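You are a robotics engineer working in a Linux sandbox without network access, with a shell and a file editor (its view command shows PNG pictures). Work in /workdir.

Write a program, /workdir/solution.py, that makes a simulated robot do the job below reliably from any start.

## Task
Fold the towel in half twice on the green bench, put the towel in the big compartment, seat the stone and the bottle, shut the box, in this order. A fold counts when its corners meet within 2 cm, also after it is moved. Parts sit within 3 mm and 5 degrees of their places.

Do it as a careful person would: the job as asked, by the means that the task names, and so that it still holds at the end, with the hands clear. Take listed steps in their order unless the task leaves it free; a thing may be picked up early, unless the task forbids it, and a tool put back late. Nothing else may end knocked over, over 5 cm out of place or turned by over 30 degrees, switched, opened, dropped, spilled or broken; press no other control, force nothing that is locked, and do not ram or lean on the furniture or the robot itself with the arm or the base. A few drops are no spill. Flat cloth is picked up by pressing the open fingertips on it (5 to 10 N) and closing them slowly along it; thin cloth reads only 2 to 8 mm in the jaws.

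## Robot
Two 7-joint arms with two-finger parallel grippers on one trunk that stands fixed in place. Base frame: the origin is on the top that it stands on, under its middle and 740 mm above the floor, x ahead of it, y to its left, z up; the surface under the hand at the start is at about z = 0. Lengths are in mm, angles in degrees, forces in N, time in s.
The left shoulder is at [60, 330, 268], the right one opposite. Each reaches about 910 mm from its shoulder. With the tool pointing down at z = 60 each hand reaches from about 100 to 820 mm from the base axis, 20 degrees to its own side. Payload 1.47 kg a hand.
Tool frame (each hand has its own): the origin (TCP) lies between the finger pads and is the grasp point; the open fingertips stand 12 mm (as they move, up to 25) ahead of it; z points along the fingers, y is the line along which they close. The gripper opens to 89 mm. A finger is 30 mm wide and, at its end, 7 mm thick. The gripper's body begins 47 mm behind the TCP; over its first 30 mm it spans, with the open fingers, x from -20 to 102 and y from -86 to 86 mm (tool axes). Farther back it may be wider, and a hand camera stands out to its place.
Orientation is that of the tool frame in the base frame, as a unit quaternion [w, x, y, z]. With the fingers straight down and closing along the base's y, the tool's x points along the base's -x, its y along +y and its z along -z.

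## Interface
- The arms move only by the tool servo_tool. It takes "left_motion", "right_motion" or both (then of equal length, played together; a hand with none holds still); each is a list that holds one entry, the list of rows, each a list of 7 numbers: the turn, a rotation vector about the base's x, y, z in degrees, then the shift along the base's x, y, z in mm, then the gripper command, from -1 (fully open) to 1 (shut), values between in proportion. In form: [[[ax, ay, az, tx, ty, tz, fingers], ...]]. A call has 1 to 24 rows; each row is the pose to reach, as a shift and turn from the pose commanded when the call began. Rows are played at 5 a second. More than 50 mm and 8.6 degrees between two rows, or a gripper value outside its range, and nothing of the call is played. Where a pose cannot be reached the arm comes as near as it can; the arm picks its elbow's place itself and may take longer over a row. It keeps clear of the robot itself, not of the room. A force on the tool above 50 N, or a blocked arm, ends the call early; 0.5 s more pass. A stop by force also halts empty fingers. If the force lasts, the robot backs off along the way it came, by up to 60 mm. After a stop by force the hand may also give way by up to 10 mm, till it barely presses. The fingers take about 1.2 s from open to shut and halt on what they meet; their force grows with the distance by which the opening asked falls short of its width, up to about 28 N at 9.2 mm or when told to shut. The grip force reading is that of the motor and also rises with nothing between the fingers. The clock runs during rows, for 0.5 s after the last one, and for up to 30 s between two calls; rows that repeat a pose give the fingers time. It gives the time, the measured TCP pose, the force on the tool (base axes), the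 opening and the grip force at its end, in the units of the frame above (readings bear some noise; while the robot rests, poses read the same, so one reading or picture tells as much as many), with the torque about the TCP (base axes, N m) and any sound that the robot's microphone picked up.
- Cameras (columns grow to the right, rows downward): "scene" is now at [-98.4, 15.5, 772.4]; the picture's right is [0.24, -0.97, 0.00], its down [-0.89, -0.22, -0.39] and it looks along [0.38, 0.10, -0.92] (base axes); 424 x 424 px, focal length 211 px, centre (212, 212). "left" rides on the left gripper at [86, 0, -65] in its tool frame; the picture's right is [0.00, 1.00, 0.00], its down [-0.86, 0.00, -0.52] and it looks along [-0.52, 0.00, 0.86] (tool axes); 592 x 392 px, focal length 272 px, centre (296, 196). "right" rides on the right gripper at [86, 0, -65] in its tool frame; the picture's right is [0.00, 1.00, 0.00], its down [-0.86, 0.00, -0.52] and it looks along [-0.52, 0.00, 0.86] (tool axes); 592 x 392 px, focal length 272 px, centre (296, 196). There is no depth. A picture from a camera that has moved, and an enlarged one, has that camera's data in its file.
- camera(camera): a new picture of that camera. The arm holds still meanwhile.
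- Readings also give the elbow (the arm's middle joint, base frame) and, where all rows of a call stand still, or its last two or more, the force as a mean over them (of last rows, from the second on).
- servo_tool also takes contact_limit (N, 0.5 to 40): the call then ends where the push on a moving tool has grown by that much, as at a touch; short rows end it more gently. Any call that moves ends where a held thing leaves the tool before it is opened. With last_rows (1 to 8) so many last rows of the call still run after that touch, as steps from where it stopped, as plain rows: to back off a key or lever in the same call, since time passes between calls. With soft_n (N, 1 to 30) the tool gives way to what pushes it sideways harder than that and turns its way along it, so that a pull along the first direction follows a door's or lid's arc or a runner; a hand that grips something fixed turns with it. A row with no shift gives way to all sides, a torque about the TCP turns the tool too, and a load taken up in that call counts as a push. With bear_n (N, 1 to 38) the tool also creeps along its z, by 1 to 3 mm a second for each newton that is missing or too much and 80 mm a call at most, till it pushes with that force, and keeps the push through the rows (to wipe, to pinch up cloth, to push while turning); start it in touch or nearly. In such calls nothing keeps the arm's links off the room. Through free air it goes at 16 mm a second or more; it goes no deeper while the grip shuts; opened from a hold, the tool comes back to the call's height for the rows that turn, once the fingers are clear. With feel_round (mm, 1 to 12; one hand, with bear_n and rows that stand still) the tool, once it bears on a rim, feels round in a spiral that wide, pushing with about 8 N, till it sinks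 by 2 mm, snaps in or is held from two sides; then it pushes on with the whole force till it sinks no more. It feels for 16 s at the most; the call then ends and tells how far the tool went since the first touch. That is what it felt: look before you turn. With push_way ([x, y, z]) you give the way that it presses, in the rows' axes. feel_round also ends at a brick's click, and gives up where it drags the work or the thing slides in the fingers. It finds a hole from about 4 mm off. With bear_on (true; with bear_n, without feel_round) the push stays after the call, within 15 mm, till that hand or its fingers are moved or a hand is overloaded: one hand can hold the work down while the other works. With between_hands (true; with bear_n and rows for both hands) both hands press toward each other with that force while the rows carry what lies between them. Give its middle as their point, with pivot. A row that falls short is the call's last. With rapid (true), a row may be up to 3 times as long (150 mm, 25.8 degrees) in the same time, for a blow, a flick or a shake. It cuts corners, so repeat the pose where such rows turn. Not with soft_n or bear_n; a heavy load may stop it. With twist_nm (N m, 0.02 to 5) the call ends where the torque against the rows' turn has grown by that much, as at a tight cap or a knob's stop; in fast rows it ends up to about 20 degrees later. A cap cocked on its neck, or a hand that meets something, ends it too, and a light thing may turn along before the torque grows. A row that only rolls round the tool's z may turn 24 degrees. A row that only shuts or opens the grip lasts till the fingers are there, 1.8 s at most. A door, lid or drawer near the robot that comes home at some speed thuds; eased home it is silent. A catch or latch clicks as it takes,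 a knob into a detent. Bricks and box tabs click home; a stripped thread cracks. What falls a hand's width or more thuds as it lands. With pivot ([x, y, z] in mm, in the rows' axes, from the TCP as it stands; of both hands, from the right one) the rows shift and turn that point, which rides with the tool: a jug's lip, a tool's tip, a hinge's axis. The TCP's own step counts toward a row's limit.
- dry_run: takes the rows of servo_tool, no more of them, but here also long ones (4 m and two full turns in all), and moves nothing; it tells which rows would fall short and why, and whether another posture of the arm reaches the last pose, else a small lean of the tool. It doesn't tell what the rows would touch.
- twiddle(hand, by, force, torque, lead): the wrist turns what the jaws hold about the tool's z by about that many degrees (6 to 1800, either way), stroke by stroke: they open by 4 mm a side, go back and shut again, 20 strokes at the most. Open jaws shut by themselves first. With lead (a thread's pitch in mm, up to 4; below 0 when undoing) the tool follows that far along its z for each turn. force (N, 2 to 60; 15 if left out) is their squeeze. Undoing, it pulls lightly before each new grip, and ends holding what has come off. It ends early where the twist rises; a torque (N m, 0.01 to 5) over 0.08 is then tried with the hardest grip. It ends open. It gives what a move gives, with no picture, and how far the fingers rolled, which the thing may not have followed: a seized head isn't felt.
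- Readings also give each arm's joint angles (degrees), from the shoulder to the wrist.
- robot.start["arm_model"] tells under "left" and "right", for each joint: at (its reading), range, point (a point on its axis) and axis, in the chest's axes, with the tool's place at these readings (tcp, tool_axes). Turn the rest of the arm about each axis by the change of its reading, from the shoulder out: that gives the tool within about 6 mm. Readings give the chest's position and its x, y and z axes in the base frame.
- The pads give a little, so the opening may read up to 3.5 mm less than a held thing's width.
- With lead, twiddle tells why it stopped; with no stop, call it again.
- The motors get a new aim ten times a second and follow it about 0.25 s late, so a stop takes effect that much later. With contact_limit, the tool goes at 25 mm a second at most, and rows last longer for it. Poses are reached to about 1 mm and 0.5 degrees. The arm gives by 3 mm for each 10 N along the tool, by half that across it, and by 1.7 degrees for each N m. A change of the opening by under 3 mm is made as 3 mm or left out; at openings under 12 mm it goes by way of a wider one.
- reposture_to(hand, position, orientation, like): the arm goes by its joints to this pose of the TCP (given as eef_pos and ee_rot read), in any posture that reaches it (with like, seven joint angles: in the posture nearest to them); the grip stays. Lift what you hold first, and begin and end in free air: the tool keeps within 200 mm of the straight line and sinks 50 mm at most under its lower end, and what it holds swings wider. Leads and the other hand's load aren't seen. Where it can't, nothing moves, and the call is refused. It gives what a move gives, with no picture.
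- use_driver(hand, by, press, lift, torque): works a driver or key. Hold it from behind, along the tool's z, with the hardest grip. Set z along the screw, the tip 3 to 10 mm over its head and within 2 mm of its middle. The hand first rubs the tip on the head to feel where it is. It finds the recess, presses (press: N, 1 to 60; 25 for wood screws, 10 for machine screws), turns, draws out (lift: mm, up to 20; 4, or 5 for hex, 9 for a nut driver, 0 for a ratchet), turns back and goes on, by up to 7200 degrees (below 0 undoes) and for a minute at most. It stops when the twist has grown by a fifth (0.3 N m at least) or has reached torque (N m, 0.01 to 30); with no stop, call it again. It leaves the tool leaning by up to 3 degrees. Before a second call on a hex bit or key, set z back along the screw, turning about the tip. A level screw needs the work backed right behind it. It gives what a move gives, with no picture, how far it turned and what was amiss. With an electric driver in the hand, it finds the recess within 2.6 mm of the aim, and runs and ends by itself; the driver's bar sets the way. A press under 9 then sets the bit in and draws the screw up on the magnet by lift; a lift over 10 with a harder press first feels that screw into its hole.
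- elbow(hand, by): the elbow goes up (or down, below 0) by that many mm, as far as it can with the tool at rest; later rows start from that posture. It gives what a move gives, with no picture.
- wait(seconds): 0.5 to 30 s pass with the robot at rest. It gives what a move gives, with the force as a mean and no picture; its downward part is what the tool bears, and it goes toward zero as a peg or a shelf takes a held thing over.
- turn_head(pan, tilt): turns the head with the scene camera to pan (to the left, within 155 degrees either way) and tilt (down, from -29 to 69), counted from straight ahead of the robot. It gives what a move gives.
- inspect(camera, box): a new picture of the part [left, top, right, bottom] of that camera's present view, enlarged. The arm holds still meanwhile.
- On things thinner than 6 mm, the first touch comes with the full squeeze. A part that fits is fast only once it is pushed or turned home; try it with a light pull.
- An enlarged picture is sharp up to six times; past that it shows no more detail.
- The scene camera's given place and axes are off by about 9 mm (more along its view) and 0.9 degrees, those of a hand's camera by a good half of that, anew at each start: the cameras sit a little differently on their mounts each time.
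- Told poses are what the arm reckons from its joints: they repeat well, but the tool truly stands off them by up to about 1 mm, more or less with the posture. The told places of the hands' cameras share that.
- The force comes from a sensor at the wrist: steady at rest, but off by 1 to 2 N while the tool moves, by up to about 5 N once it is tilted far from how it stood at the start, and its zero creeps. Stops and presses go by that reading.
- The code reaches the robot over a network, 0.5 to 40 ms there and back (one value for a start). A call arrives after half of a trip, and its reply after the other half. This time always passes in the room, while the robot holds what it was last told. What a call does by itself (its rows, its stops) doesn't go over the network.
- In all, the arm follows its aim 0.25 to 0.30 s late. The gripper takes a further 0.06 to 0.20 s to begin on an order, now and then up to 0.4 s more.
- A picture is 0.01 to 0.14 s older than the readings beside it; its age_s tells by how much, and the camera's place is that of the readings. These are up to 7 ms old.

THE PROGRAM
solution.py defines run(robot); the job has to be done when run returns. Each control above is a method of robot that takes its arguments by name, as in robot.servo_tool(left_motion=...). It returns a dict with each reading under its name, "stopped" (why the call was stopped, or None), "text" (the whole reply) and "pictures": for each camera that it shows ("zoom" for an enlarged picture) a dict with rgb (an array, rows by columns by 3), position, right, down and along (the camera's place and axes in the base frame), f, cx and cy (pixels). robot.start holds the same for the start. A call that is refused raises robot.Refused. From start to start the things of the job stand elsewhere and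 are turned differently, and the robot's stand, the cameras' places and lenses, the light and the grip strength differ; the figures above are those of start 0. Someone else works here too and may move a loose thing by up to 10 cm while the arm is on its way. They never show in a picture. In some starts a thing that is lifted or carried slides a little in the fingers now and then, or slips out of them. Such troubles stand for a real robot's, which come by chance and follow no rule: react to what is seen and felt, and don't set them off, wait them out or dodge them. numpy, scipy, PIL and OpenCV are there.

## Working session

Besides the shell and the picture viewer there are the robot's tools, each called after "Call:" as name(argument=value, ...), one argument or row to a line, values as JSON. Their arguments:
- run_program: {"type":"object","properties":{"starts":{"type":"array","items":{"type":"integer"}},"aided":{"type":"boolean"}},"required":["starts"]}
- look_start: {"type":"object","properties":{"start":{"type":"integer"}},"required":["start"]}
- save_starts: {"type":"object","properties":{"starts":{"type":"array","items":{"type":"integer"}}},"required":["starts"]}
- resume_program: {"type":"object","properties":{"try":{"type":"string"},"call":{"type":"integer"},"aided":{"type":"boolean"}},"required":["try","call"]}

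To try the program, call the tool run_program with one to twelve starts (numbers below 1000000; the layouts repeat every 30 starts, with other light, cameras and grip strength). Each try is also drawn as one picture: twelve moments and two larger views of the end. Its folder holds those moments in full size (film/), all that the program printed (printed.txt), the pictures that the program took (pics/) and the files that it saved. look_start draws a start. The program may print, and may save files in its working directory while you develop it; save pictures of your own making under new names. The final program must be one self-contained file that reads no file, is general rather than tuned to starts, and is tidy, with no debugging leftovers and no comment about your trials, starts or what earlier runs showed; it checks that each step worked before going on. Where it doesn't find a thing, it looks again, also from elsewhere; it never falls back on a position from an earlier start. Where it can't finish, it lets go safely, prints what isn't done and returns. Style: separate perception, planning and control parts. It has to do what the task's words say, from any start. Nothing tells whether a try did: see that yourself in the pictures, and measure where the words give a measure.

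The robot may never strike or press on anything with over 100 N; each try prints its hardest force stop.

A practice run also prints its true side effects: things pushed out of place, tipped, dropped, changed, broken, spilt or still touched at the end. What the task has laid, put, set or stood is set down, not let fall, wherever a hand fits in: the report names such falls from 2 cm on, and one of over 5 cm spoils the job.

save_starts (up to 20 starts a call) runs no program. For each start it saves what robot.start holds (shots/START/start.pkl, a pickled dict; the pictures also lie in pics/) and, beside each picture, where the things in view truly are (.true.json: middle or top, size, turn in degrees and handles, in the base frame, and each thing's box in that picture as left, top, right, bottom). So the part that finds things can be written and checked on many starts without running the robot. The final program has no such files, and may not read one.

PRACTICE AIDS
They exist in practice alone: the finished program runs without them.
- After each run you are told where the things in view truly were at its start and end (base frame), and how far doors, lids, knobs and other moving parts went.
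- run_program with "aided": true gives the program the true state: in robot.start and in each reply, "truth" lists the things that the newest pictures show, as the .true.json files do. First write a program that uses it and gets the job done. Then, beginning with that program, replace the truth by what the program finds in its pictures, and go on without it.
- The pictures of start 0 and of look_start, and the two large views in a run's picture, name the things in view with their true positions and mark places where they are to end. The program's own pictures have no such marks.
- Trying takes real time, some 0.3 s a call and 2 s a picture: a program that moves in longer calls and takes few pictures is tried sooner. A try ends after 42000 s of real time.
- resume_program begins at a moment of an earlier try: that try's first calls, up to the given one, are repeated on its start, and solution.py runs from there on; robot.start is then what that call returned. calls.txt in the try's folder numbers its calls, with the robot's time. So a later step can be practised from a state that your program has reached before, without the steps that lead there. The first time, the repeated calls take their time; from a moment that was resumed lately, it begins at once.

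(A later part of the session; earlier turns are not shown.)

View /workdir/dev/m.png

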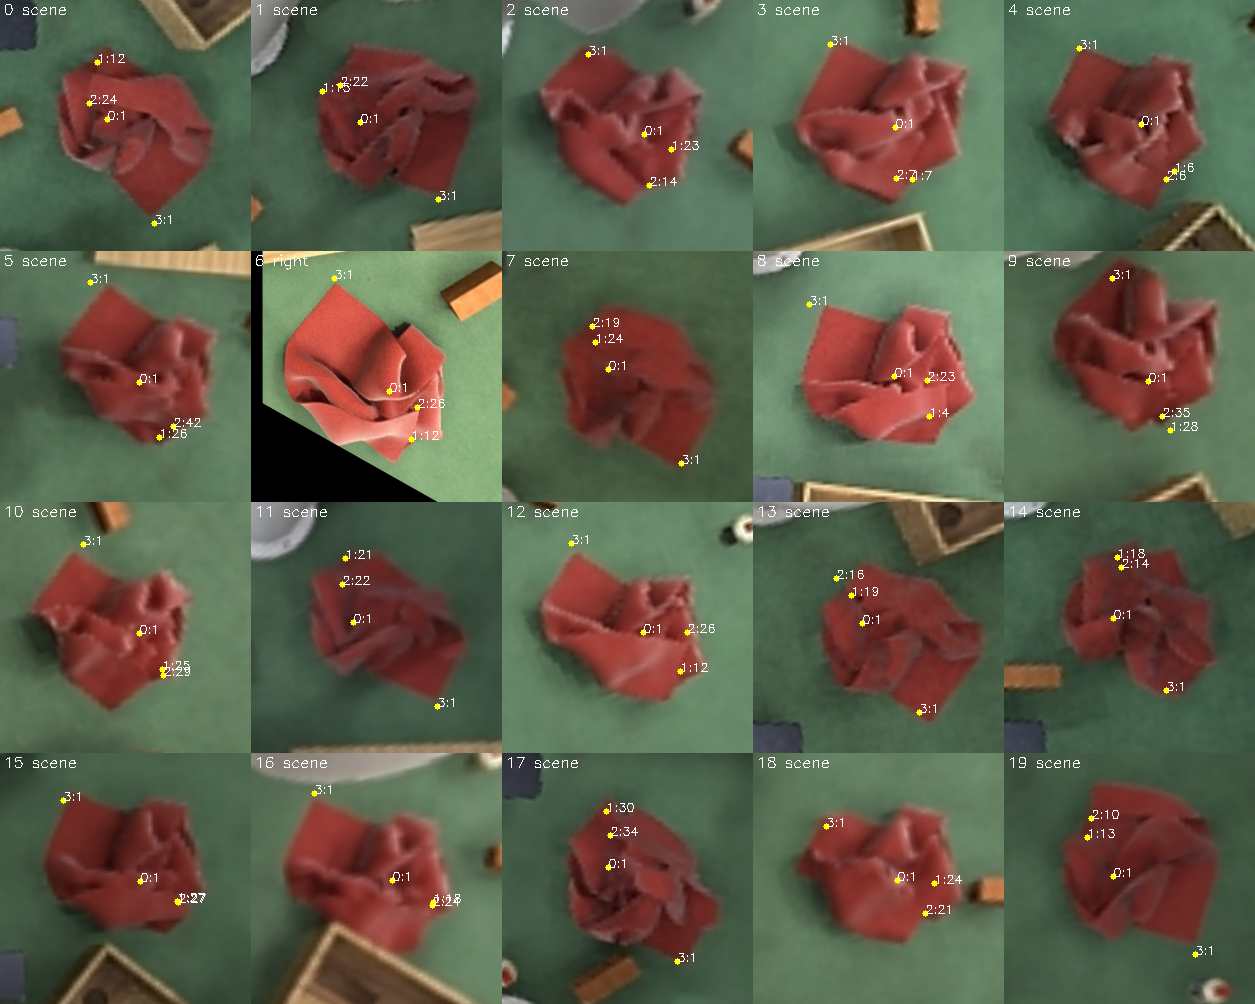

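```bash
cd /workdir && for r in 011 012 013 014 015 016 017 018; do echo "=== $r"; tail -n +4 runs/${r}_start19/solution.py | cut -c1-240; echo ---; grep -v '^\[' runs/${r}_start19/printed.txt | cut -c1-170 | tail -3; done
```

```text
=== 011
    x=X(robot)
    robot.turn_head(pan=-15,tilt=62)
    x.standby('left')
    v=x.above('right',[330,-150]); K=x.towel()
    p=outline(v,[300,-170]); A,e1,e2,_=edges_at(p,K[3]); print(A,e1,e2)
    e,n=(e1,e2) if e1[1]<e2[1] else (e2,e1)
    A=K[3,:2]
    x.travel('right',Pose(np.array([420,-350,150.]),tool_axes(yaw_cam(e))))
    x.pinch({'left':x.pinch_pose(A+15*e+12*n,yaw_cam(-e),-12)}); x.look('left')
    x.pinch({'right':x.pinch_pose(A+95*e+12*n,yaw_cam(e),-12)}); x.look('right'); x.towel()
    l,r=x.aim['left'].point,x.aim['right'].point; m=(l+r)/2; a=heading(l-r); s=norm((l-r)[:2]); print(m,a,s)
    pair_to(x,[m[0]-50,m[1]-30,250],a,s,-12)
    pair_to(x,[230,-150,400],90,s,-12,settle=3); x.say('hang')
    x.scene([400,-170],350); x.towel(); x.look('left')
    pair_to(x,[230,-150,365],90,s,-12)
    pair_to(x,[530,-150,32],90,s,-12,step=25); x.say('laid')
    x.scene([370,-200]); x.towel()
    x.grip({'left':40,'right':40},3)
    x.move({h:x.aim[h].shifted([-30,60 if h=='left' else -60,90]) for h in HANDS})
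    x.standby('left')
    x.above('right',[370,-200],430); x.towel()
---
   towel  [[246.0, -82.0, 96.0], [213.0, -204.0, 37.0], [207.0, -223.0, 207.0], [231.0, -95.0, 371.0]] open 0.12 top 387.0 {}
   towel  [[325.0, -82.0, 1.0], [246.0, -214.0, 5.0], [378.0, -259.0, 37.0], [531.0, -96.0, 3.0]] open 0.46 top 46.0 {}
   towel  [[325.0, -82.0, 1.0], [246.0, -214.0, 5.0], [379.0, -270.0, 32.0], [543.0, -90.0, 1.0]] open 0.47 top 46.0 {}
=== 012
    x=X(robot)
    v=x.look('right'); K=x.towel()
    A,B=K[3,:2],K[0,:2]   # A far, B near
    e=unit(B-A); n=np.array([0,-1.]); n=unit(n-e*(n@e))
    x.travel('right',Pose(np.array([330,-330,150.]),tool_axes(180)))
    x.pinch({'left':x.pinch_pose(A+15*e+10*n,yaw_cam(-e),0)})
    x.pinch({'right':x.pinch_pose(B-15*e+10*n,yaw_cam(-e),0)}); x.look('right'); x.towel()
    l,r=x.aim['left'].point,x.aim['right'].point; m=(l+r)/2; a=heading(l-r); s=norm((l-r)[:2]); print(m,a,s)
    def P(m,a,s):
        u=direction(a); U=at_height(u,0.)
        return {'left':Pose(np.array(m)+U*s/2,tool_axes(yaw_cam(u))),'right':Pose(np.array(m)-U*s/2,tool_axes(yaw_cam(u)))}
    def to(m1,a1,s1,n,settle=0):
        nonlocal m,a,s
        m0,a0,s0=np.array(m),a,s; m1=np.array(m1,float)
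        x.carry(lambda u:P(m0+(m1-m0)*u,a0+(a1-a0)*u,s0+(s1-s0)*u),n,settle); m,a,s=m1,a1,s1
    to([420,-170,300],a,s,8)
    to([330,-220,380],90,s,13,settle=2); x.say('hang')
    x.scene([400,-170],350); x.towel()
    for s1 in [235,245,255,262,268,274,280,286,292]:
        to(m,90,s1,1,settle=2); x.say(f'sep {s1}')
        F=x.force('left')-x.force('right')
        if F[1]<-3: break
    x.scene([400,-170],350); x.towel(); x.look('left'); x.look('right')
    to([215,-220,335],90,s-2,4,settle=3)
    to([560,-220,30],90,s,18,settle=2); x.say('laid')
    x.scene([400,-220]); x.towel()
    x.grip({'left':40,'right':40},3)
    x.move({h:x.aim[h].shifted([0,0,90]) for h in HANDS})
    x.standby('left')
    x.above('right',[400,-220],430); x.towel()
---
  File "/workdir/dev/lib.py", line 468, in reposture
    raise Trouble(self.reply["stopped"] or "the arm did not reach its posture")
lib.Trouble: stopped (left hand): the force on the tool passed its limit at 186 N (the readings are from after the stop); the commanded pose is now the measured one
=== 013
    x=X(robot,19)
    v=x.look('right'); K=x.towel()
    A,B=K[3,:2],K[0,:2]   # A far, B near
    e=unit(B-A); n=np.array([0,-1.]); n=unit(n-e*(n@e))
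    x.travel('right',Pose(np.array([330,-330,150.]),tool_axes(180)))
    x.pinch({'left':x.pinch_pose(A+12*e+12*n,yaw_cam(-e)-45,0)}); x.look('left')
    x.pinch({'right':x.pinch_pose(B-15*e+10*n,yaw_cam(-e),0)}); x.look('right'); x.towel()
    l,r=x.aim['left'].point,x.aim['right'].point; m=(l+r)/2; a=heading(l-r); s=norm((l-r)[:2]); print(m,a,s)
    def P(m,a,s):
        u=direction(a); U=at_height(u,0.)
        return {'left':Pose(np.array(m)+U*s/2,tool_axes(yaw_cam(u)-45)),'right':Pose(np.array(m)-U*s/2,tool_axes(yaw_cam(u)))}
    def to(m1,a1,s1,n,settle=0):
        nonlocal m,a,s
        m0,a0,s0=np.array(m),a,s; m1=np.array(m1,float)
        x.carry(lambda u:P(m0+(m1-m0)*u,a0+(a1-a0)*u,s0+(s1-s0)*u),n,settle); m,a,s=m1,a1,s1
    to([420,-170,300],a,s,8)
    to([330,-200,380],90,s,13,settle=2); x.say('hang')
    x.scene([400,-170],350); x.towel()
    for s1 in [235,245,255,262,268,274,280,286,292]:
        to(m,90,s1,1,settle=2); x.say(f'sep {s1}')
        F=x.force('left')-x.force('right')
        if F[1]<-3: break
    x.scene([400,-170],350); x.towel(); x.look('left'); x.look('right')
    to([200,-200,335],90,s-2,4,settle=3)
    to([535,-200,30],90,s,18,settle=2); x.say('laid')
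    x.scene([400,-220]); x.towel()
    x.grip({'left':40,'right':40},3)
    x.move({h:x.aim[h].shifted([0,0,90]) for h in HANDS})
    x.standby('left')
    x.above('right',[400,-220],430); x.towel()
---
  File "/workdir/dev/lib.py", line 507, in play
    raise (Slipped if "left the" in stopped or "slip" in stopped else Trouble)(stopped or "out of reach")
lib.Trouble: out of reach
=== 014
    x=X(robot,19); x.opening={'left':0,'right':0}; x.say('start'); print(x.pose('left').angles(),x.pose('right').angles())
    x.look('right'); x.look('left'); x.towel()
    l,r=x.aim['left'].point,x.aim['right'].point; m=(l+r)/2; a=-3; s=norm((l-r)[:2]); print(m,a,s)
    def P(m,a,s):
        u=direction(a); U=at_height(u,0.)
        return {'left':Pose(np.array(m)+U*s/2,tool_axes(yaw_cam(u)-45)),'right':Pose(np.array(m)-U*s/2,tool_axes(yaw_cam(u)))}
    def to(m1,a1,s1,n,settle=0):
        nonlocal m,a,s
        m0,a0,s0=np.array(m),a,s; m1=np.array(m1,float)
        x.carry(lambda u:P(m0+(m1-m0)*u,a0+(a1-a0)*u,s0+(s1-s0)*u),n,settle); m,a,s=m1,a1,s1
    m=np.array([380,-140,290.]); x.move(P(m,a,s))
    to([330,-170,350],90,s,13,settle=2); x.say('hang')
    x.scene([400,-170],350); x.towel()
    for s1 in [210,225,235,245,252,258,264,270,276,282,288]:
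        to(m,90,s1,1,settle=2); x.say(f'sep {s1}')
        F=x.force('left')-x.force('right')
        if F[1]<-3: break
    x.scene([400,-170],350); x.towel(); x.look('left'); x.look('right')
    to([200,-200,335],90,s-2,4,settle=3)
    to([535,-200,30],90,s,18,settle=2); x.say('laid')
    x.scene([400,-220]); x.towel()
    x.grip({'left':40,'right':40},3)
    x.move({h:x.aim[h].shifted([0,0,90]) for h in HANDS})
    x.standby('left')
    x.above('right',[400,-220],430); x.towel()
---
   towel  [[302.0, -326.0, 305.0], [336.0, -312.0, 45.0], [373.0, -30.0, 67.0], [328.0, -69.0, 327.0]] open 0.11 top 341.0 {}
   towel  [[512.0, -365.0, 29.0], [250.0, -341.0, 1.0], [291.0, -39.0, 1.0], [534.0, -100.0, 8.0]] open 0.89 top 29.0 {}
   towel  [[555.0, -372.0, 4.0], [251.0, -341.0, 1.0], [291.0, -39.0, 1.0], [575.0, -98.0, 17.0]] open 0.98 top 17.0 {}
=== 015
    x=X(robot,19)
    v=x.look('right'); K=x.towel()
    c=v.project(K[3]); x.look('right',[int(c[0]-60),int(c[1]-40),int(c[0]+60),int(c[1]+40)])
    d=unit((K[1]-K[2])[:2]); e=unit((K[0]-K[1])[:2])
    g=K[2,:2]+152*e+10*d
    yaw=heading(e)+180
    x.pinch({'right':x.pinch_pose(g,yaw,0,30)},w=30); x.look('right'); K=x.towel()
    x.above('left',[400,-200],400); K=x.towel()
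    x.standby('left')
    t=(K[0]+K[1])/2; t=t[:2]-d*15
    P,s=fold_path(x.aim['right'].point,t,35,105,20)
    x.play({'right':[Pose(p,tool_axes(yaw)) for p in P[:10]]}); x.scene([400,-220]); x.look('right'); x.towel()
    x.play({'right':[Pose(p,tool_axes(yaw)) for p in P[10:]]}); x.scene([400,-220]); x.look('right'); x.towel(); x.say('over')
    x.grip({'right':40},3); x.look('right'); x.towel()
    x.shift('right',UP*70,step=15); x.look('right'); K=x.towel()
    x.above('right',[400,-280],330); K=x.towel(); print(spread(K,[(1,2),(0,3)]))
---
    assert g(q)>0,('goal gap',g(q))
           ^^^^^^
AssertionError: ('goal gap', np.float64(-28.46463005585062))
=== 016
    x=X(robot,19); x.room.walls=[(p-n*12,n) for p,n in x.room.walls]
    v=x.look('right'); K=x.towel()
    C=(K[2]+K[0]-K[1])[:2]; d=unit(C-K[1,:2]); yaw=heading(d)-90
    x.opening['right']=0
    x.travel('right',x.pinch_pose(C-70*d,yaw,0,0).shifted(UP*60))
    x.move({'right':x.pinch_pose(C-70*d,yaw,0,0).shifted(UP*4)},step=15,settle=2); x.look('right'); x.towel()
    x.shift('right',at_height(d*62,0.),step=8); x.say('wiped',['right']); x.look('right'); x.towel()
    x.shift('right',UP*40); x.look('right'); x.towel('after light wipe')
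    # pinch series on the near and the side edges
    def test(g,yaw,w,force,n,tag):
        x.pinch({'right':x.pinch_pose(g,yaw,0,w)},w=w,force=force,n=n); x.shift('right',UP*15); x.say(tag,['right']); x.look('right'); x.towel()
        x.shift('right',-UP*13); x.grip({'right':w+10},3); x.shift('right',UP*60); x.look('right'); return x.towel('released')
    for (a,b,c,f),w,ins,force,n in [((1,0,2,0.5),44,14,8,8),((2,3,1,0.5),50,32,8,10),((1,0,2,0.8),44,22,8,8)]:
        e=unit((K[0]-K[1])[:2]); d=unit((K[c]-K[a])[:2])
        K=test(K[a,:2]+305*f*e+ins*d,heading(e)+180,w,force,n,f'w{w} inset{ins}')
    x.above('right',[400,-200],380); x.towel()
---
   towel  [[541.0, -375.0, 19.0], [253.0, -344.0, 1.0], [301.0, -43.0, 1.0], [592.0, -106.0, 16.0]] open 0.93 top 28.0 {}
   towel released [[539.0, -381.0, 1.0], [255.0, -344.0, 1.0], [301.0, -43.0, 1.0], [592.0, -106.0, 16.0]] open 0.95 top 16.0 {}
   towel  [[539.0, -381.0, 1.0], [255.0, -344.0, 1.0], [301.0, -43.0, 1.0], [592.0, -106.0, 16.0]] open 0.95 top 16.0 {}
=== 017
    x=X(robot,19)
    v=x.look('right'); K=x.towel()
    d=unit((K[1]-K[2])[:2]); e=unit((K[0]-K[1])[:2])
    g=K[2,:2]+152*e+18*d
    yaw=heading(e)+180
    x.pinch({'right':x.pinch_pose(g,yaw,0,44)},w=44,force=8,n=8); x.look('right'); K=x.towel()
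    t=(K[0]+K[1])/2; t=t[:2]-d*30
    P,s=fold_path(x.aim['right'].point,t,35,95,20)
    x.play({'right':[Pose(p,tool_axes(yaw)) for p in P[:10]]}); x.scene([400,-220]); x.look('right'); x.towel()
    x.play({'right':[Pose(p,tool_axes(yaw)) for p in P[10:]]}); x.scene([400,-220]); x.look('right'); x.towel(); x.say('over')
    x.grip({'right':60},3); x.look('right'); x.towel()
    x.shift('right',UP*70,step=15); x.look('right'); K=x.towel()
    x.above('right',[400,-280],330); K=x.towel(); print(spread(K,[(1,2),(0,3)]))
---
   towel  [[556.0, -359.0, 1.0], [255.0, -314.0, 1.0], [435.0, -199.0, 3.0], [468.0, -222.0, 19.0]] open 0.48 top 37.0 {}
   towel  [[556.0, -359.0, 1.0], [255.0, -314.0, 1.0], [436.0, -200.0, 3.0], [468.0, -223.0, 20.0]] open 0.48 top 37.0 {}
   towel  [[556.0, -359.0, 1.0], [255.0, -314.0, 1.0], [436.0, -200.0, 3.0], [468.0, -223.0, 20.0]] open 0.48 top 37.0 {}
=== 018
    x=X(robot,19); x.room.things.pop('dropper bottle')
    v=x.look('right'); K=x.towel()
    u=unit((K[2]-K[1])[:2]); d=unit((K[0]-K[1])[:2])
    G={'right':x.pinch_pose(K[1,:2]+15*u+13*d,yaw_cam(-u),0,44),'left':x.pinch_pose(K[2,:2]-15*u+13*d,yaw_cam(u),0,44)}
    pinch2(x,G); x.look('right'); x.look('left'); K=x.towel()
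    m=(x.aim['left'].point+x.aim['right'].point)/2; t=m[:2]+d*((K[0,:2]-m[:2])@d-25)
    P,s=fold_path(m,t,33,95,16)
    R={h:[x.aim[h].shifted(p-m) for p in P] for h in HANDS}
    x.play({h:R[h][:11] for h in HANDS}); x.scene([400,-220]); x.look('right'); x.towel(); x.say('mid')
    x.play({h:R[h][11:] for h in HANDS}); x.scene([400,-220]); x.look('right'); x.look('left'); x.towel(); x.say('over')
    x.play({h:[x.aim[h].shifted(UP*z) for z in (0.3,0.6,1,1.3,1.6)] for h in HANDS},{h:56 for h in HANDS}); x.look('right'); x.towel(); x.say('open')
    x.move({h:x.aim[h].shifted(UP*70) for h in HANDS},step=15); x.look('right'); x.look('left'); K=x.towel(); print(spread(K,[(1,0),(2,3)])); x.scene([400,-220])
---
   towel  [[525.0, -380.0, 1.0], [504.0, -365.0, 6.0], [545.0, -65.0, 3.0], [571.0, -86.0, 11.0]] open 0.49 top 19.0 {}
   towel  [[530.0, -377.0, 1.0], [526.0, -365.0, 21.0], [546.0, -64.0, 22.0], [561.0, -80.0, 10.0]] open 0.5 top 22.0 {}
   towel  [[530.0, -377.0, 1.0], [526.0, -365.0, 21.0], [546.0, -64.0, 22.0], [561.0, -80.0, 10.0]] open 0.5 top 22.0 {}
```

```bash
cd /workdir && for r in 025 026 027 028 029 030 031 032; do echo "=== $r"; tail -n +4 runs/${r}_start19/solution.py | cut -c1-240; echo ---; grep -v '^\[' runs/${r}_start19/printed.txt | cut -c1-170 | tail -3; done
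```

```text
=== 025
    x=X(robot,19); x.room.things.pop('dropper bottle'); h='right'
    v=x.look('right'); K=x.towel()
    A=np.array([481,-62.]); d=unit((K[1]-K[2])[:2]); u=left_of(d)
    pinch2(x,{h:x.pinch_pose(A-62*u+17*d,yaw_cam(u),0,48,3)},w=48,n=3); x.look(h); K=x.towel()
    m=x.aim[h].point; L=((K[0]+K[1])[:2]/2-m[:2])@d; print('free',L)
    t=m[:2]+d*(L-(305-L)-4)
    P,s=fold_path(m-25*UP,t,9,100,16); R=[]
    for p,a in zip(P,s):
        ax=tool_axes(yaw_cam(u),0,3-38*a); R.append(Pose(p-25*ax[:,2],ax))
    x.play({h:R[:10]}); x.scene([400,-220]); x.look(h); x.towel(); x.say('mid')
    x.play({h:R[10:]}); x.scene([400,-220]); x.look(h); x.towel(); x.say('over')
    W=np.linspace(8,32,4); ax=x.aim[h].axes; up=ax[:,1]*np.sign(ax[2,1])
    x.play({h:[x.aim[h].shifted(up*w/2) for w in W]+[x.aim[h].shifted(up*16.5)]},{h:np.r_[W,32]}); x.look(h); K=x.towel(); x.say('open'); print(K-K.mean(0))
    x.shift(h,-ax[:,2]*70,step=15); x.move({h:Pose(at_height(t,110.),tool_axes(yaw_cam(u)))}); x.look(h); K=x.towel(); print(K-K.mean(0)); x.scene([400,-280],150)
    x.opening[h]=12; S=lambda s,z:Pose(at_height(t+d*s,z+25.),tool_axes(yaw_cam(u)))
    x.move({h:S(-34,40)},step=15,settle=2); x.move({h:S(-34,8)},step=15); x.look(h)
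    W=np.r_[12,12,12,np.linspace(12,62,6)[1:],62,62]
    x.play({h:[S(-34+(w-12)/2,8) for w in W]},{h:W},bear_n=3); x.look(h); K=x.towel(); x.say('wiped')
    x.move({h:x.aim[h].shifted(UP*70)},step=25); x.look(h); K=x.towel(); print(K-K.mean(0)); x.scene([400,-280],150)
---
 [ 8.8  1.2  5.2]
 [-6.2 -8.8 -3.8]
 [-6.2 14.2  2.2]]
=== 026
    x=X(robot,19); x.room.things.pop('dropper bottle')
    v=x.look('right'); K=x.towel()
    x.standby('right')
    p=Pose(np.array([377,-21,32.]),tool_axes(150)); x.travel('left',p.shifted(UP*70)); x.opening['left']=60; x.move({'left':p.shifted(UP*60)},settle=2); x.move({'left':p},step=20); x.grip({'left':0}); x.say('bottle',['left']); x.look('left'
    x.shift('left',UP*90); x.move({'left':Pose(np.array([480,400,122.]),p.axes)}); x.shift('left',-UP*80); x.shift('left',-UP*14,contact_limit=3); x.say('down',['left']); x.grip({'left':46}); x.shift('left',UP*90)
    u=unit((K[2]-K[1])[:2]); d=unit((K[0]-K[1])[:2])
    G={'right':x.pinch_pose(K[1,:2]+52*u+15*d,yaw_cam(-u),0,46,-1.5),'left':x.pinch_pose(K[2,:2]-52*u+15*d,yaw_cam(u),0,46,1.5)}
    pinch2(x,G,w=46,n=2); x.look('right'); x.look('left'); K=x.towel()
    o=np.array([290,-10.])
    x.aim['left'].point[2]=x.aim['right'].point[2]
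    S=lambda s,h:at_height(o+d*s,h+25.)
    via(x,[at_height(mid(x)[:2]+60*d,145.),S(60,240),S(20,285),S(0,285)],35,settle=2); x.scene([400,-20],330); x.towel(); x.say('hang')
    via(x,[S(25,265),S(215,115)],25); x.scene([400,-20]); x.look('right'); K=x.towel()
    via(x,[S(165,108),S(100,80)],25); x.look('right'); x.look('left'); K=x.towel()
    s=(K[0,:2]-o)@d+14; o=o+u*((K[0]-K[1])[:2]@u)
    via(x,[S(s+20,40),S(s,7)],18); x.look('right'); x.towel(); x.say('over')
    x.grip({h:56 for h in HANDS}); x.look('right'); x.towel(); x.say('open')
    x.move({h:x.aim[h].shifted(UP*70) for h in HANDS},step=25); x.look('right'); x.look('left'); K=x.towel(); print(spread3(K,[(1,0),(2,3)])); x.scene([400,-20])
---
   towel  [[252.0, -167.0, 1.0], [262.0, -163.0, 5.0], [307.0, 115.0, 15.0], [348.0, 96.0, 12.0]] open 0.49 top 29.0 {}
   towel  [[252.0, -169.0, 1.0], [263.0, -168.0, 3.0], [323.0, 120.0, 15.0], [342.0, 94.0, 14.0]] open 0.49 top 26.0 {}
   towel  [[252.0, -169.0, 1.0], [263.0, -168.0, 3.0], [307.0, 118.0, 14.0], [342.0, 94.0, 13.0]] open 0.5 top 24.0 {}
=== 027
    x=X(robot,19); x.room.things.pop('dropper bottle'); h='right'
    x.shift(h,[0,60,60]); v=x.look(h); K=x.towel()
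    b=unit([-0.076,-1]); u=left_of(b); p=outline(v,[400,-270],z=6.); A=np.array([458,-354.])
    q=p[(np.abs((p-A)@u+40)<15)]; s4=((q-A)@b).min(); print('S4',s4)
    g=A-65*u+b*(s4+17)
    pinch2(x,{h:x.pinch_pose(g,yaw_cam(u),0,50,5)},w=50,n=1); x.look(h); K=x.towel(); print(K-K.mean(0))
    def T(xy,z,roll,yaw=yaw_cam(u)):
        ax=tool_axes(yaw,0,roll); return Pose(at_height(xy,float(z))-25*ax[:,2],ax)
    x.move({h:T(g+b*30,90,-15)},step=20); x.move({h:T(g+b*70,200,-30)},step=25); x.look(h); x.scene(g+b*70,170); K=x.towel(); print(K-K.mean(0)); x.say('hang',[h])
    b=direction(-89); u=left_of(b); C=np.array([224,-575.])+u*10; y=yaw_cam(u)
    x.move({h:T(C+b*30,200,-30,y)},step=30,settle=3); x.look(h); K=x.towel()
    x.move({h:T(C+b*30,135,-30,y)},step=15); x.look(h); K=x.towel()
    x.move({h:T(C-b*15,85,-22,y)},step=12); x.look(h); K=x.towel()
    x.move({h:T(C-b*44,45,-5,y)},step=12); x.move({h:T(C-b*48,16,0,y)},step=10); x.look(h); K=x.towel(); x.say('in',[h])
    x.grip({h:28}); x.shift(h,UP*130,step=25); x.look(h); K=x.towel(); print(K-K.mean(0))
    v=x.above(h,[290,-575],300,pitch=31); c=v.project([350,-574,30]); x.look(h,[int(c[0]-120),int(c[1]-80),int(c[0]+120),int(c[1]+80)]); print(x.truth)
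---
 [  5.8 -40.8 -18.2]
 [  9.8 -30.8 -15.2]]
{'towel': {'name': 'towel', 'centre': [216.0, -563.0, 25.0], 'corners': [[292.0, -509.0, 7.0], [176.0, -491.0, 44.0], [183.0, -647.0, 16.0], [278.0, -628.0, 13.0]], 'top_
=== 028
    x=X(robot,19); x.room.things.pop('dropper bottle'); h='right'
    x.say('start')
    x.move({k:x.aim[k].shifted(UP*60) for k in HANDS})
    x.standby('left')
    v=x.above(h,[350,-150],300,pitch=31); K=x.towel()
    b=unit([-0.085,-1]); u=unit([-1,0.085])   # sides from the four-corner point
    d=unit(b+u); A=K.mean(0)[:2]
    g=A+d*24
    c=1; yaw=heading(d)-90*c
    if joint_slack(upright_posture(h,x.pinch_pose(g,yaw)))<40: c=-1; yaw=heading(d)-90*c
    print('c',c,yaw)
    pinch2(x,{h:x.pinch_pose(g,yaw,0,60,5*c)},w=60,n=2); x.look(h); K=x.towel(); print(K-K.mean(0))
    def T(xy,z,roll,yaw=yaw):
        ax=tool_axes(yaw,0,roll*c); return Pose(at_height(xy,float(z))-25*ax[:,2],ax)
    x.move({h:T(g+d*25,80,0)},step=20); x.look(h); x.move({h:T(g+d*90,230,0)},step=25); x.look(h); K=x.towel(); print(K-K.mean(0)); x.say('hang',[h])
    p=x.sv.project(at_height(g+d*90,140.)) if hasattr(x,'sv') else x.look('scene').project(at_height(g+d*90,140.))
    x.look('scene',[int(p[0]-60),int(p[1]-60),int(p[0]+60),int(p[1]+60)])
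---
 [  1.2  -4.  -19.8]
 [ -6.8   1.   24.2]
 [  5.2 -10.    9.2]]
=== 029
    x=X(robot,19); x.room.things.pop('dropper bottle'); h='right'; x.opening[h]=0
    c=-1; d=direction(-89-45); yaw=heading(d)-90*c; C=np.array([224,-575.])
    def T(s,z,roll=0):
        ax=tool_axes(yaw,0,roll*c); return Pose(at_height(C-d*s,float(z))-25*ax[:,2],ax)
    print([upright_posture(h,T(s,z)) for s,z in((-60,270),(80,16))], x.joints(h))
    x.move({h:x.aim[h].at(305.)}); 
    x.move({h:T(-60,280)},step=35,settle=3); x.look(h); K=x.towel()
    x.move({h:T(-70,190)},step=15); x.look(h); K=x.towel()
    x.move({h:T(-10,140)},step=15); x.look(h); K=x.towel()
    x.move({h:T(50,75)},step=15); x.look(h); K=x.towel()
    x.move({h:T(78,16)},step=12); x.look(h); K=x.towel(); x.say('in',[h])
    x.grip({h:24}); x.shift(h,UP*100,step=25); x.look(h); K=x.towel(); print(K-K.mean(0))
    v=x.above(h,C,300,pitch=31); x.towel()
---
 [  0.    2.5  26. ]
 [ 12.   -7.5   8. ]]
   towel  [[288.0, -493.0, 7.0], [292.0, -501.0, 7.0], [296.0, -497.0, 50.0], [308.0, -507.0, 32.0]] open 0.23 top 50.0 {}
=== 030
    x=X(robot,19); x.room.things.pop('dropper bottle'); h='right'
    x.move({k:x.aim[k].shifted(UP*60) for k in HANDS})
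    x.standby('left')
    v=x.above(h,[350,-150],300,pitch=31); K=x.towel()
    b=unit([-0.085,-1]); u=unit([-1,0.085])   # sides from the four-corner point
    A=K.mean(0)[:2]; p=outline(v,[350,-150],z=4.)
    d=u; e=b     # pinch side S1 (inward normal u)
    q=p[(np.abs((p-A)@e-72)<15)]; s=((q-A)@d).min(); print('edge',s)
    g=A+e*72+d*(s+18)
    c=1; yaw=heading(d)-90*c
    if joint_slack(upright_posture(h,x.pinch_pose(g,yaw)))<40: c=-1; yaw=heading(d)-90*c
    print('c',c,yaw)
    pinch2(x,{h:x.pinch_pose(g,yaw,0,54,5*c)},w=54,n=2); x.look(h); K=x.towel(); print(K-K.mean(0))
    def T(xy,z,roll,yaw=yaw):
        ax=tool_axes(yaw,0,roll*c); return Pose(at_height(xy,float(z))-25*ax[:,2],ax)
    x.move({h:T(g+d*25,80,0)},step=20); x.move({h:T(g+d*80,230,0)},step=25); x.look(h); K=x.towel(); print(K-K.mean(0)); x.say('hang',[h])
    C=np.array([224,-575.])
    best=None
    for a in (0,90,180,270):
        dd=direction(-89+a); yw=heading(dd)-90*c
        sl=min(joint_slack(upright_posture(h,T(C+dd*s,z,0,yw))) for s,z in((60,230),(-50,16)))
        if sl>5 and (best is None or abs(wrap(yw-yaw))<best[0]): best=(abs(wrap(yw-yaw)),dd,yw)
    _,d,yaw=best; print(best)
    P=lambda s,z:T(C-d*s,z,0,yaw)
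    x.move({h:P(-55,230)},step=35,settle=3); 
    x.move({h:P(-62,135)},step=15); x.look(h); K=x.towel()
    x.move({h:P(-5,90)},step=15); x.look(h); K=x.towel()
    x.move({h:P(42,16)},step=12); K=x.towel(); x.say('in',[h])
    x.grip({h:24}); x.shift(h,UP*100,step=25); x.look(h); K=x.towel(); print(K-K.mean(0))
    v=x.above(h,C,300,pitch=31); x.towel()
---
 [ 30.5  42.5   9.5]
 [ 17.5  24.5  -5.5]]
   towel  [[246.0, -553.0, 7.0], [233.0, -627.0, 14.0], [294.0, -514.0, 22.0], [281.0, -532.0, 7.0]] open 0.21 top 105.0 {}
=== 031
    x=X(robot,19); x.room.things.pop('dropper bottle'); h='right'
    v=x.look(h); K=x.towel()
    b=unit([-0.085,-1]); u=unit([-1,0.085])   # sides from the four-corner point
    p=outline(v,[350,-150],z=6.)
    d=unit(b-u); A=p[(p@d).argmin()]
    a0=K.mean(0)[:2]; s3=np.median(((p-a0)@u)[(np.abs((p-a0)@b-50)<20)&((p-a0)@u>80)]); s2=np.median(((p-a0)@b)[(np.abs((p-a0)@u-90)<20)&((p-a0)@b<60)])
    A2=a0+u*s3+b*s2; print('corner',A,A2)
    g=A2+d*27
    c=1; yaw=heading(d)-90*c
    if joint_slack(upright_posture(h,x.pinch_pose(g,yaw)))<80: c=-1; yaw=heading(d)-90*c
    print('c',c,yaw)
    pinch2(x,{h:x.pinch_pose(g,yaw,0,60,5*c)},w=60,n=2); x.look(h); K=x.towel(); print(K-K.mean(0))
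    def T(xy,z,roll,yaw=yaw):
        ax=tool_axes(yaw,0,roll*c); return Pose(at_height(xy,float(z))-25*ax[:,2],ax)
    x.move({h:T(g+d*25,80,0)},step=20); x.move({h:T(g+d*100,280,0)},step=25); x.look(h); K=x.towel(); print(K-K.mean(0)); x.say('hang',[h])
    C=np.array([224,-575.])
    best=None
    for a in (0,90,180,270):
        dd=direction(-89+45+a); yw=heading(dd)-90*c
        sl=min(joint_slack(upright_posture(h,T(C+dd*s,z,0,yw))) for s,z in((60,230),(-80,16)))
        if sl>5 and (best is None or abs(wrap(yw-yaw+60))<best[0]): best=(abs(wrap(yw-yaw+60)),dd,yw)
    _,d,yaw=best; print(best)
    P=lambda s,z:T(C-d*s,z,0,yaw)
    x.move({h:P(-60,280)},step=35,settle=3); 
    x.move({h:P(-75,180)},step=15); 
    x.move({h:P(-20,130)},step=15); x.look(h); K=x.towel()
    x.move({h:P(38,70)},step=15); x.look(h); K=x.towel()
    x.move({h:P(62,16)},step=12); K=x.towel(); x.say('in',[h])
    x.grip({h:28}); x.shift(h,UP*100,step=25); x.look(h); K=x.towel(); print(K-K.mean(0))
    v=x.above(h,C,300,pitch=31); x.towel()
---
 [-19.2 -12.5  12.5]
 [-26.2  -4.5  -2.5]]
   towel  [[174.0, -668.0, 7.0], [224.0, -556.0, 12.0], [157.0, -633.0, 27.0], [150.0, -625.0, 12.0]] open 0.26 top 38.0 {}
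=== 032
---
   towel  [[378.0, -99.0, 1.0], [393.0, -107.0, 1.0], [397.0, -102.0, 2.0], [395.0, -109.0, 1.0]] open 0.17 top 46.0 {}
   towel  [[293.0, -158.0, 193.0], [303.0, -170.0, 182.0], [318.0, -163.0, 206.0], [317.0, -171.0, 199.0]] open 0.12 top 250.0 {}
   towel  [[353.0, -108.0, 1.0], [339.0, -147.0, 1.0], [375.0, -110.0, 8.0], [382.0, -120.0, 1.0]] open 0.21 top 45.0 {}
```

View /workdir/runs/011_start19/film.png

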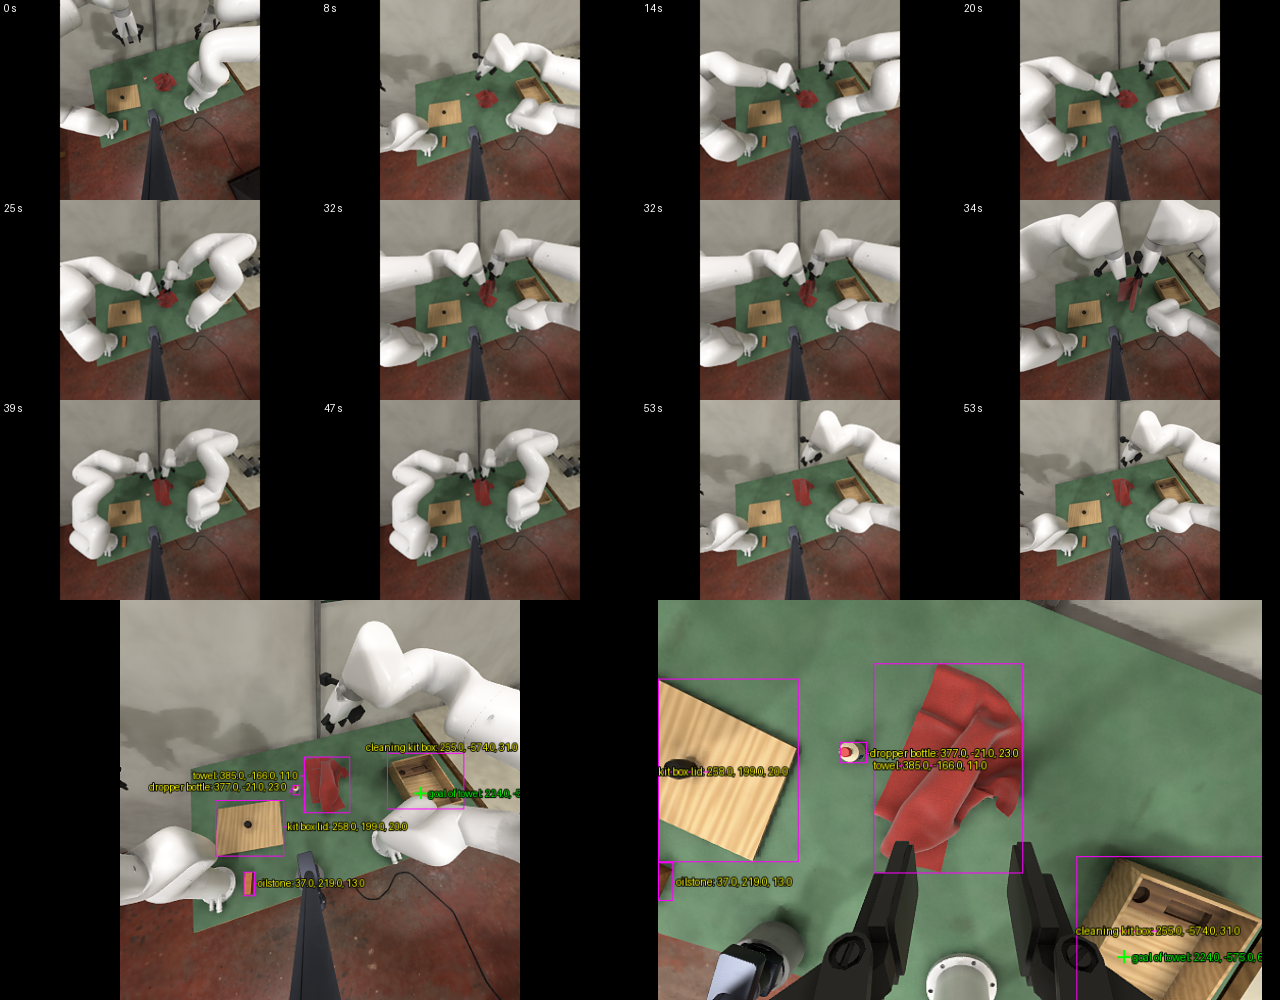

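```bash
cd /workdir && cat dev/mont.py; ls runs/011_start19/pics/*.png runs/014_start19/pics/*.png runs/022_start19/pics/*.png runs/026_start19/pics/*.png | tr '\n' ' '; cat runs/032_start19/solution.py; cat runs/032_start19/printed.txt | cut -c1-200
```

```text
import sys,cv2,numpy as np,glob,os
def mont(files,out,cols=3,w=592,h=392):
    ims=[]
    for f in files:
        im=cv2.imread(f); s=min(w/im.shape[1],h/im.shape[0]); im=cv2.resize(im,None,fx=s,fy=s,interpolation=cv2.INTER_AREA if s<1 else cv2.INTER_CUBIC)
        c=np.zeros((h,w,3),np.uint8); c[:min(h,im.shape[0]),:min(w,im.shape[1])]=im[:h,:w]
        lab=os.path.basename(f)[:-4]
        d=[x for x in f.split('/') if '_start' in x]
        if d and len({os.path.dirname(x) for x in files})>1: lab=d[0].replace('start','s')+' '+lab
        cv2.putText(c,lab,(3,14),0,0.45,(0,0,0),3); cv2.putText(c,lab,(3,14),0,0.45,(0,255,255),1); ims.append(c)
    while len(ims)%cols: ims.append(np.zeros_like(ims[0]))
    cv2.imwrite(out,np.vstack([np.hstack(ims[i:i+cols]) for i in range(0,len(ims),cols)]))
if __name__=='__main__':
    cols=int(sys.argv[1]); w,h=map(int,sys.argv[2].split('x'))
    mont(sys.argv[3:],'/workdir/dev/m.png',cols,w,h)
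runs/022_start19/pics/132_right.png runs/022_start19/pics/133_left.png runs/022_start19/pics/143_right.png runs/022_start19/pics/144_left.png runs/022_start19/pics/146_scene.png runs/022_start19/pics/147_zoom.png runs/022_start19/pics/148_left.png runs/022_start19/pics/150_left.png runs/022_start19/pics/151_right.png runs/022_start19/pics/153_right.png runs/022_start19/pics/154_left.png runs/022_start19/pics/156_left.png runs/022_start19/pics/159_left.png runs/022_start19/pics/161_right.png runs/022_start19/pics/162_left.png runs/026_start19/pics/083_right.png runs/026_start19/pics/084_right.png runs/026_start19/pics/092_left.png runs/026_start19/pics/109_right.png runs/026_start19/pics/110_left.png runs/026_start19/pics/112_scene.png runs/026_start19/pics/113_zoom.png runs/026_start19/pics/115_zoom.png runs/026_start19/pics/116_right.png runs/026_start19/pics/118_right.png runs/026_start19/pics/119_left.png runs/026_start19/pics/121_right.png runs/026_start19/pics/124_right.png runs/026_start19/pics/126_right.png runs/026_start19/pics/127_left.png runs/026_start19/pics/128_zoom.png import sys; sys.path.insert(0,'/workdir/dev')
from bite import *
def run(robot): trial(robot,80,54,0,10,5)
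   towel  [[410.0, -74.0, 1.0], [422.0, -85.0, 1.0], [420.0, -87.0, 27.0], [424.0, -89.0, 12.0]] open 0.25 top 27.0 {}
[pinch2] t199.2 real 45 l:[244.1 592.4 260.2] F[ 0.2 -0.3  0.1] w55.4 g0.1 r:[ 380.9 -116.6   29. ] F[ 0.8  0.4 10.5] w6.5 g20.9 []
[up] t200.2 real 55 l:[244.1 592.4 260.2] F[ 0.1 -0.2  0.2] w55.4 g0.0 r:[ 379.3 -117.7   29.7] F[1.3 0.3 4.1] w6.5 g21.1 []
   towel  [[378.0, -99.0, 1.0], [393.0, -107.0, 1.0], [397.0, -102.0, 2.0], [395.0, -109.0, 1.0]] open 0.17 top 46.0 {}
[[-11.0, -15.0, -4.0], [-17.0, 1.0, -4.0], [-24.0, -1.0, -3.0], [-18.0, 3.0, -4.0]]
   towel  [[293.0, -158.0, 193.0], [303.0, -170.0, 182.0], [318.0, -163.0, 206.0], [317.0, -171.0, 199.0]] open 0.12 top 250.0 {}
[[-5.0, -24.0, -22.0], [-4.0, -9.0, -32.0], [-20.0, -4.0, -8.0], [-15.0, 1.0, -16.0]]
[hang] t202.8 real 81 r:[ 305.1 -179.4  239.5] F[-0.2  0.2 -0.6] w6.5 g20.4 []
   towel  [[353.0, -108.0, 1.0], [339.0, -147.0, 1.0], [375.0, -110.0, 8.0], [382.0, -120.0, 1.0]] open 0.21 top 45.0 {}
[[-9.0, 13.0, -2.0], [-23.0, -26.0, -2.0], [13.0, 11.0, 5.0], [20.0, 1.0, -2.0]]ls: cannot access 'runs/011_start19/pics/*.png': No such file or directory
ls: cannot access 'runs/014_start19/pics/*.png': No such file or directory
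```

```bash
cd /workdir/dev && cat > maps2.py <<'E'
from views import *
from fake import room_of
K=0.17
def P(p): p=np.asarray(p,float); return np.stack([(900-p[...,1])*K,(760-p[...,0])*K],-1).round().astype(np.int32)
def base(s,room,k=None):
    im=np.full((int(1000*K),int(1800*K),3),255,np.uint8)
    cv2.fillPoly(im,[P(room.bench.corners())],(170,220,170))
    for n,r in room.prisms.items(): cv2.fillPoly(im,[P(r.corners())],{'box':(150,90,30),'lid':(230,190,120),'stone':(255,120,0),'bottle':(0,0,255),'towel':(220,60,60)}[n])
    p,n=room.walls[0]; cv2.line(im,P(p+900*left_of(n)),P(p-900*left_of(n)),(0,0,0),2)
    for f in FEET: cv2.circle(im,P(f.centre),int(f.rim*K),(90,90,90),-1)
    cv2.putText(im,str(s),(3,14),0,0.5,(0,0,0),1); return im
if __name__=='__main__':
    ims=[]
    for s in range(20):
        room,th=room_of(s); im=base(s,room); t=things_of(s)['towel']
        cv2.circle(im,P(t['centre'][:2]),int(90*K),(220,60,60),-1); cv2.line(im,P(t['centre'][:2]),P(t['own_corners'][3][:2]),(120,0,0),2)
        for h in HANDS: cv2.circle(im,P(SHOULDER[h][:2]),int(680*K),(120,120,255),1)
        ims.append(im)
    save(ims,4)
E
python3 maps2.py
```

```text
(no output)
```

View /workdir/dev/m.png

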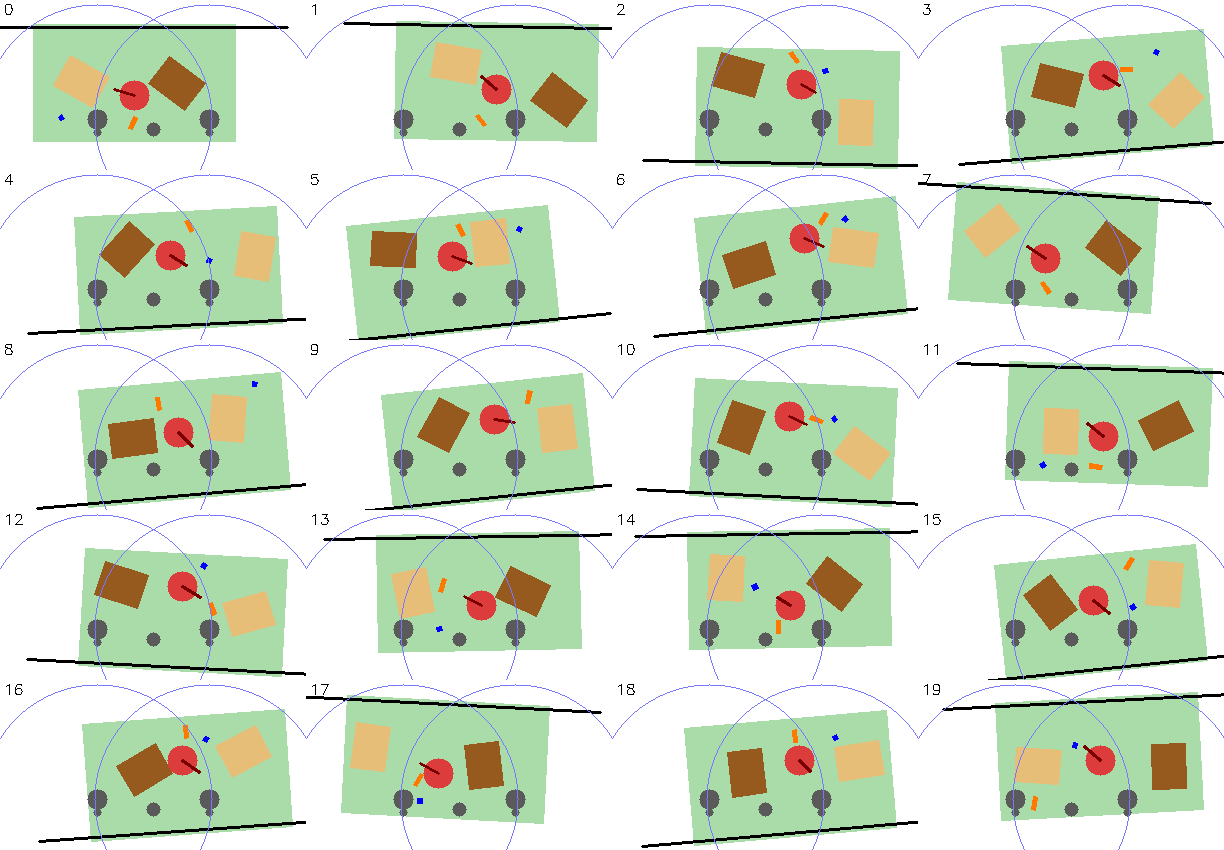

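```bash
cd /workdir/dev && cat > sc1.py <<'E'
from views import *
for r in sorted(glob.glob('../runs/035_*'))+sorted(glob.glob('../runs/034_*')):
    V=run_views(os.path.basename(r)); s=int(r.split('start')[1]); th=things_of(s)
    Z=[v for v in V if v.cam=='scene' and v.focal>260][:3]
    things=[Thing(n,standing(th[NAMES[n]]['centre'],th[NAMES[n]]['yaw'])) for n in ('lid','box')]
    # precise poses from hand views
    out=[]
    for t in things:
        best=(t,0)
        for v in V[:14]:
            if v.cam!='scene' and v.holds(v.project(t.pose.outward(HULLS[t.name]))).all():
                f=fit_thing([v],t.name,(*t.centre,t.yaw))
                if f[1]>best[1]: best=f
        out.append(best[0])
    m=scene_camera_mount(Z,out); errs=[]
    for n in ('stone','bottle'):
        if NAMES[n] not in th: continue
        t=th[NAMES[n]]
        for v in Z:
            v=v.mounted(m)
            if v.holds(v.project(np.array(t['centre'])),20):
                f,sup=find_thing(v,n,disc(t['centre'],80))
                if f: errs.append((n,(f.centre-t['centre'][:2]).round(1))); break
    print(s,Z[0].rgb.shape,round(Z[0].focal),m.round(1),errs)
E
python3 sc1.py
```

```text
1 (424, 424, 3) 545 [-5.8 28.4 10.   1.5  0.1 -0.4] [('stone', array([0.7, 3.3]))]
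10 (424, 424, 3) 485 [-8.5 26.  -6.4  2.6  0.6  0.1] [('stone', array([ 1.1, -2.1]))]
11 (424, 424, 3) 538 [  3.9  19.4 -14.1   1.1  -0.7  -0.3] [('stone', array([-2.6, -0.9])), ('bottle', array([-4.1, -1.8]))]
12 (424, 424, 3) 493 [ -0.2  30.3 -18.    1.9   0.4   1.2] [('bottle', array([13.6, -7.7]))]
13 (424, 424, 3) 530 [ 0.  24.2 -2.7  1.1  1.  -0.7] [('stone', array([-0.4, -0.3])), ('bottle', array([-1.9, -0.5]))]
14 (424, 424, 3) 541 [ 1.4  7.9  6.8 -0.1 -0.7 -0.3] [('stone', array([-3.6, -1.9])), ('bottle', array([-2.4,  1.8]))]
17 (424, 424, 3) 512 [-0.7 17.8  3.2  0.6 -0.   0.5] [('stone', array([-1.5, -1.4])), ('bottle', array([-1.7, -2.1]))]
19 (424, 424, 3) 554 [ 6.7  9.  -1.2  0.5 -1.1 -0.4] [('stone', array([-1.5, -2.3])), ('bottle', array([ 1.3, -0.5]))]
3 (424, 424, 3) 520 [12.  23.8  5.9  1.3 -0.6 -0.2] [('stone', array([ 0.9, -3.9])), ('bottle', array([ 6.8, -6. ]))]
6 (424, 424, 3) 524 [29.7 29.1  8.6  1.7 -1.3  0.3] [('stone', array([3.9, 0.3])), ('bottle', array([1.7, 0.6]))]
7 (424, 424, 3) 511 [-8.8 14.2 -2.5  0.9  0.9 -0.3] [('stone', array([-1.5, -0.2]))]
8 (424, 424, 3) 518 [26.1 36.7 12.2  1.3 -1.4  0.3] [('stone', array([5. , 0.7])), ('bottle', array([ 6.5, -1.2]))]
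0 (424, 424, 3) 502 [-13.8  18.3  -3.    1.7   0.5  -0.7] [('stone', array([-1.7, -1.2]))]
2 (424, 424, 3) 485 [ -8.5  10.9 -10.7   1.1   0.5   0.3] [('stone', array([ 2.5, -1.2])), ('bottle', array([ 3.9, -3.3]))]
4 (424, 424, 3) 500 [ 10.2 -12.2   7.8  -0.7  -0.6   0.4] [('stone', array([ 1.6, -2.2]))]
5 (424, 424, 3) 488 [  4.7  22.1 -19.7   0.   -0.6  -0.7] [('stone', array([-0.3, -0.4])), ('bottle', array([-1.9,  1.5]))]
```

```bash
cd /workdir && cat > dev/heap.py <<'E'
def run(robot):
    place = _S['place'] = Workplace(Spy(robot))
    try:
        t = [t for t in robot.start['truth'] if t['name'] == 'towel'][0]
        place.towel = type('T', (), dict(prism=bounding_rect(np.array(t['corners']), 60.)))
        place.survey(); note('bench', place.bench, place.wall, place.eyes.mounts['scene'], brief(list(place.things.values())))
        c = at_height(t['centre'], 0.0)
        v = place.look_at(c, 440.0); place.look_at(c, 440.0, v.pose.point)
        print('DONE', _S.get('troubles'))
    except Exception: note(traceback.format_exc()); print(traceback.format_exc()[-150:], _S.get('troubles'))
E
python3 dev/build.py dev/tail.py dev/heap.py
```

```text
(no output)
```

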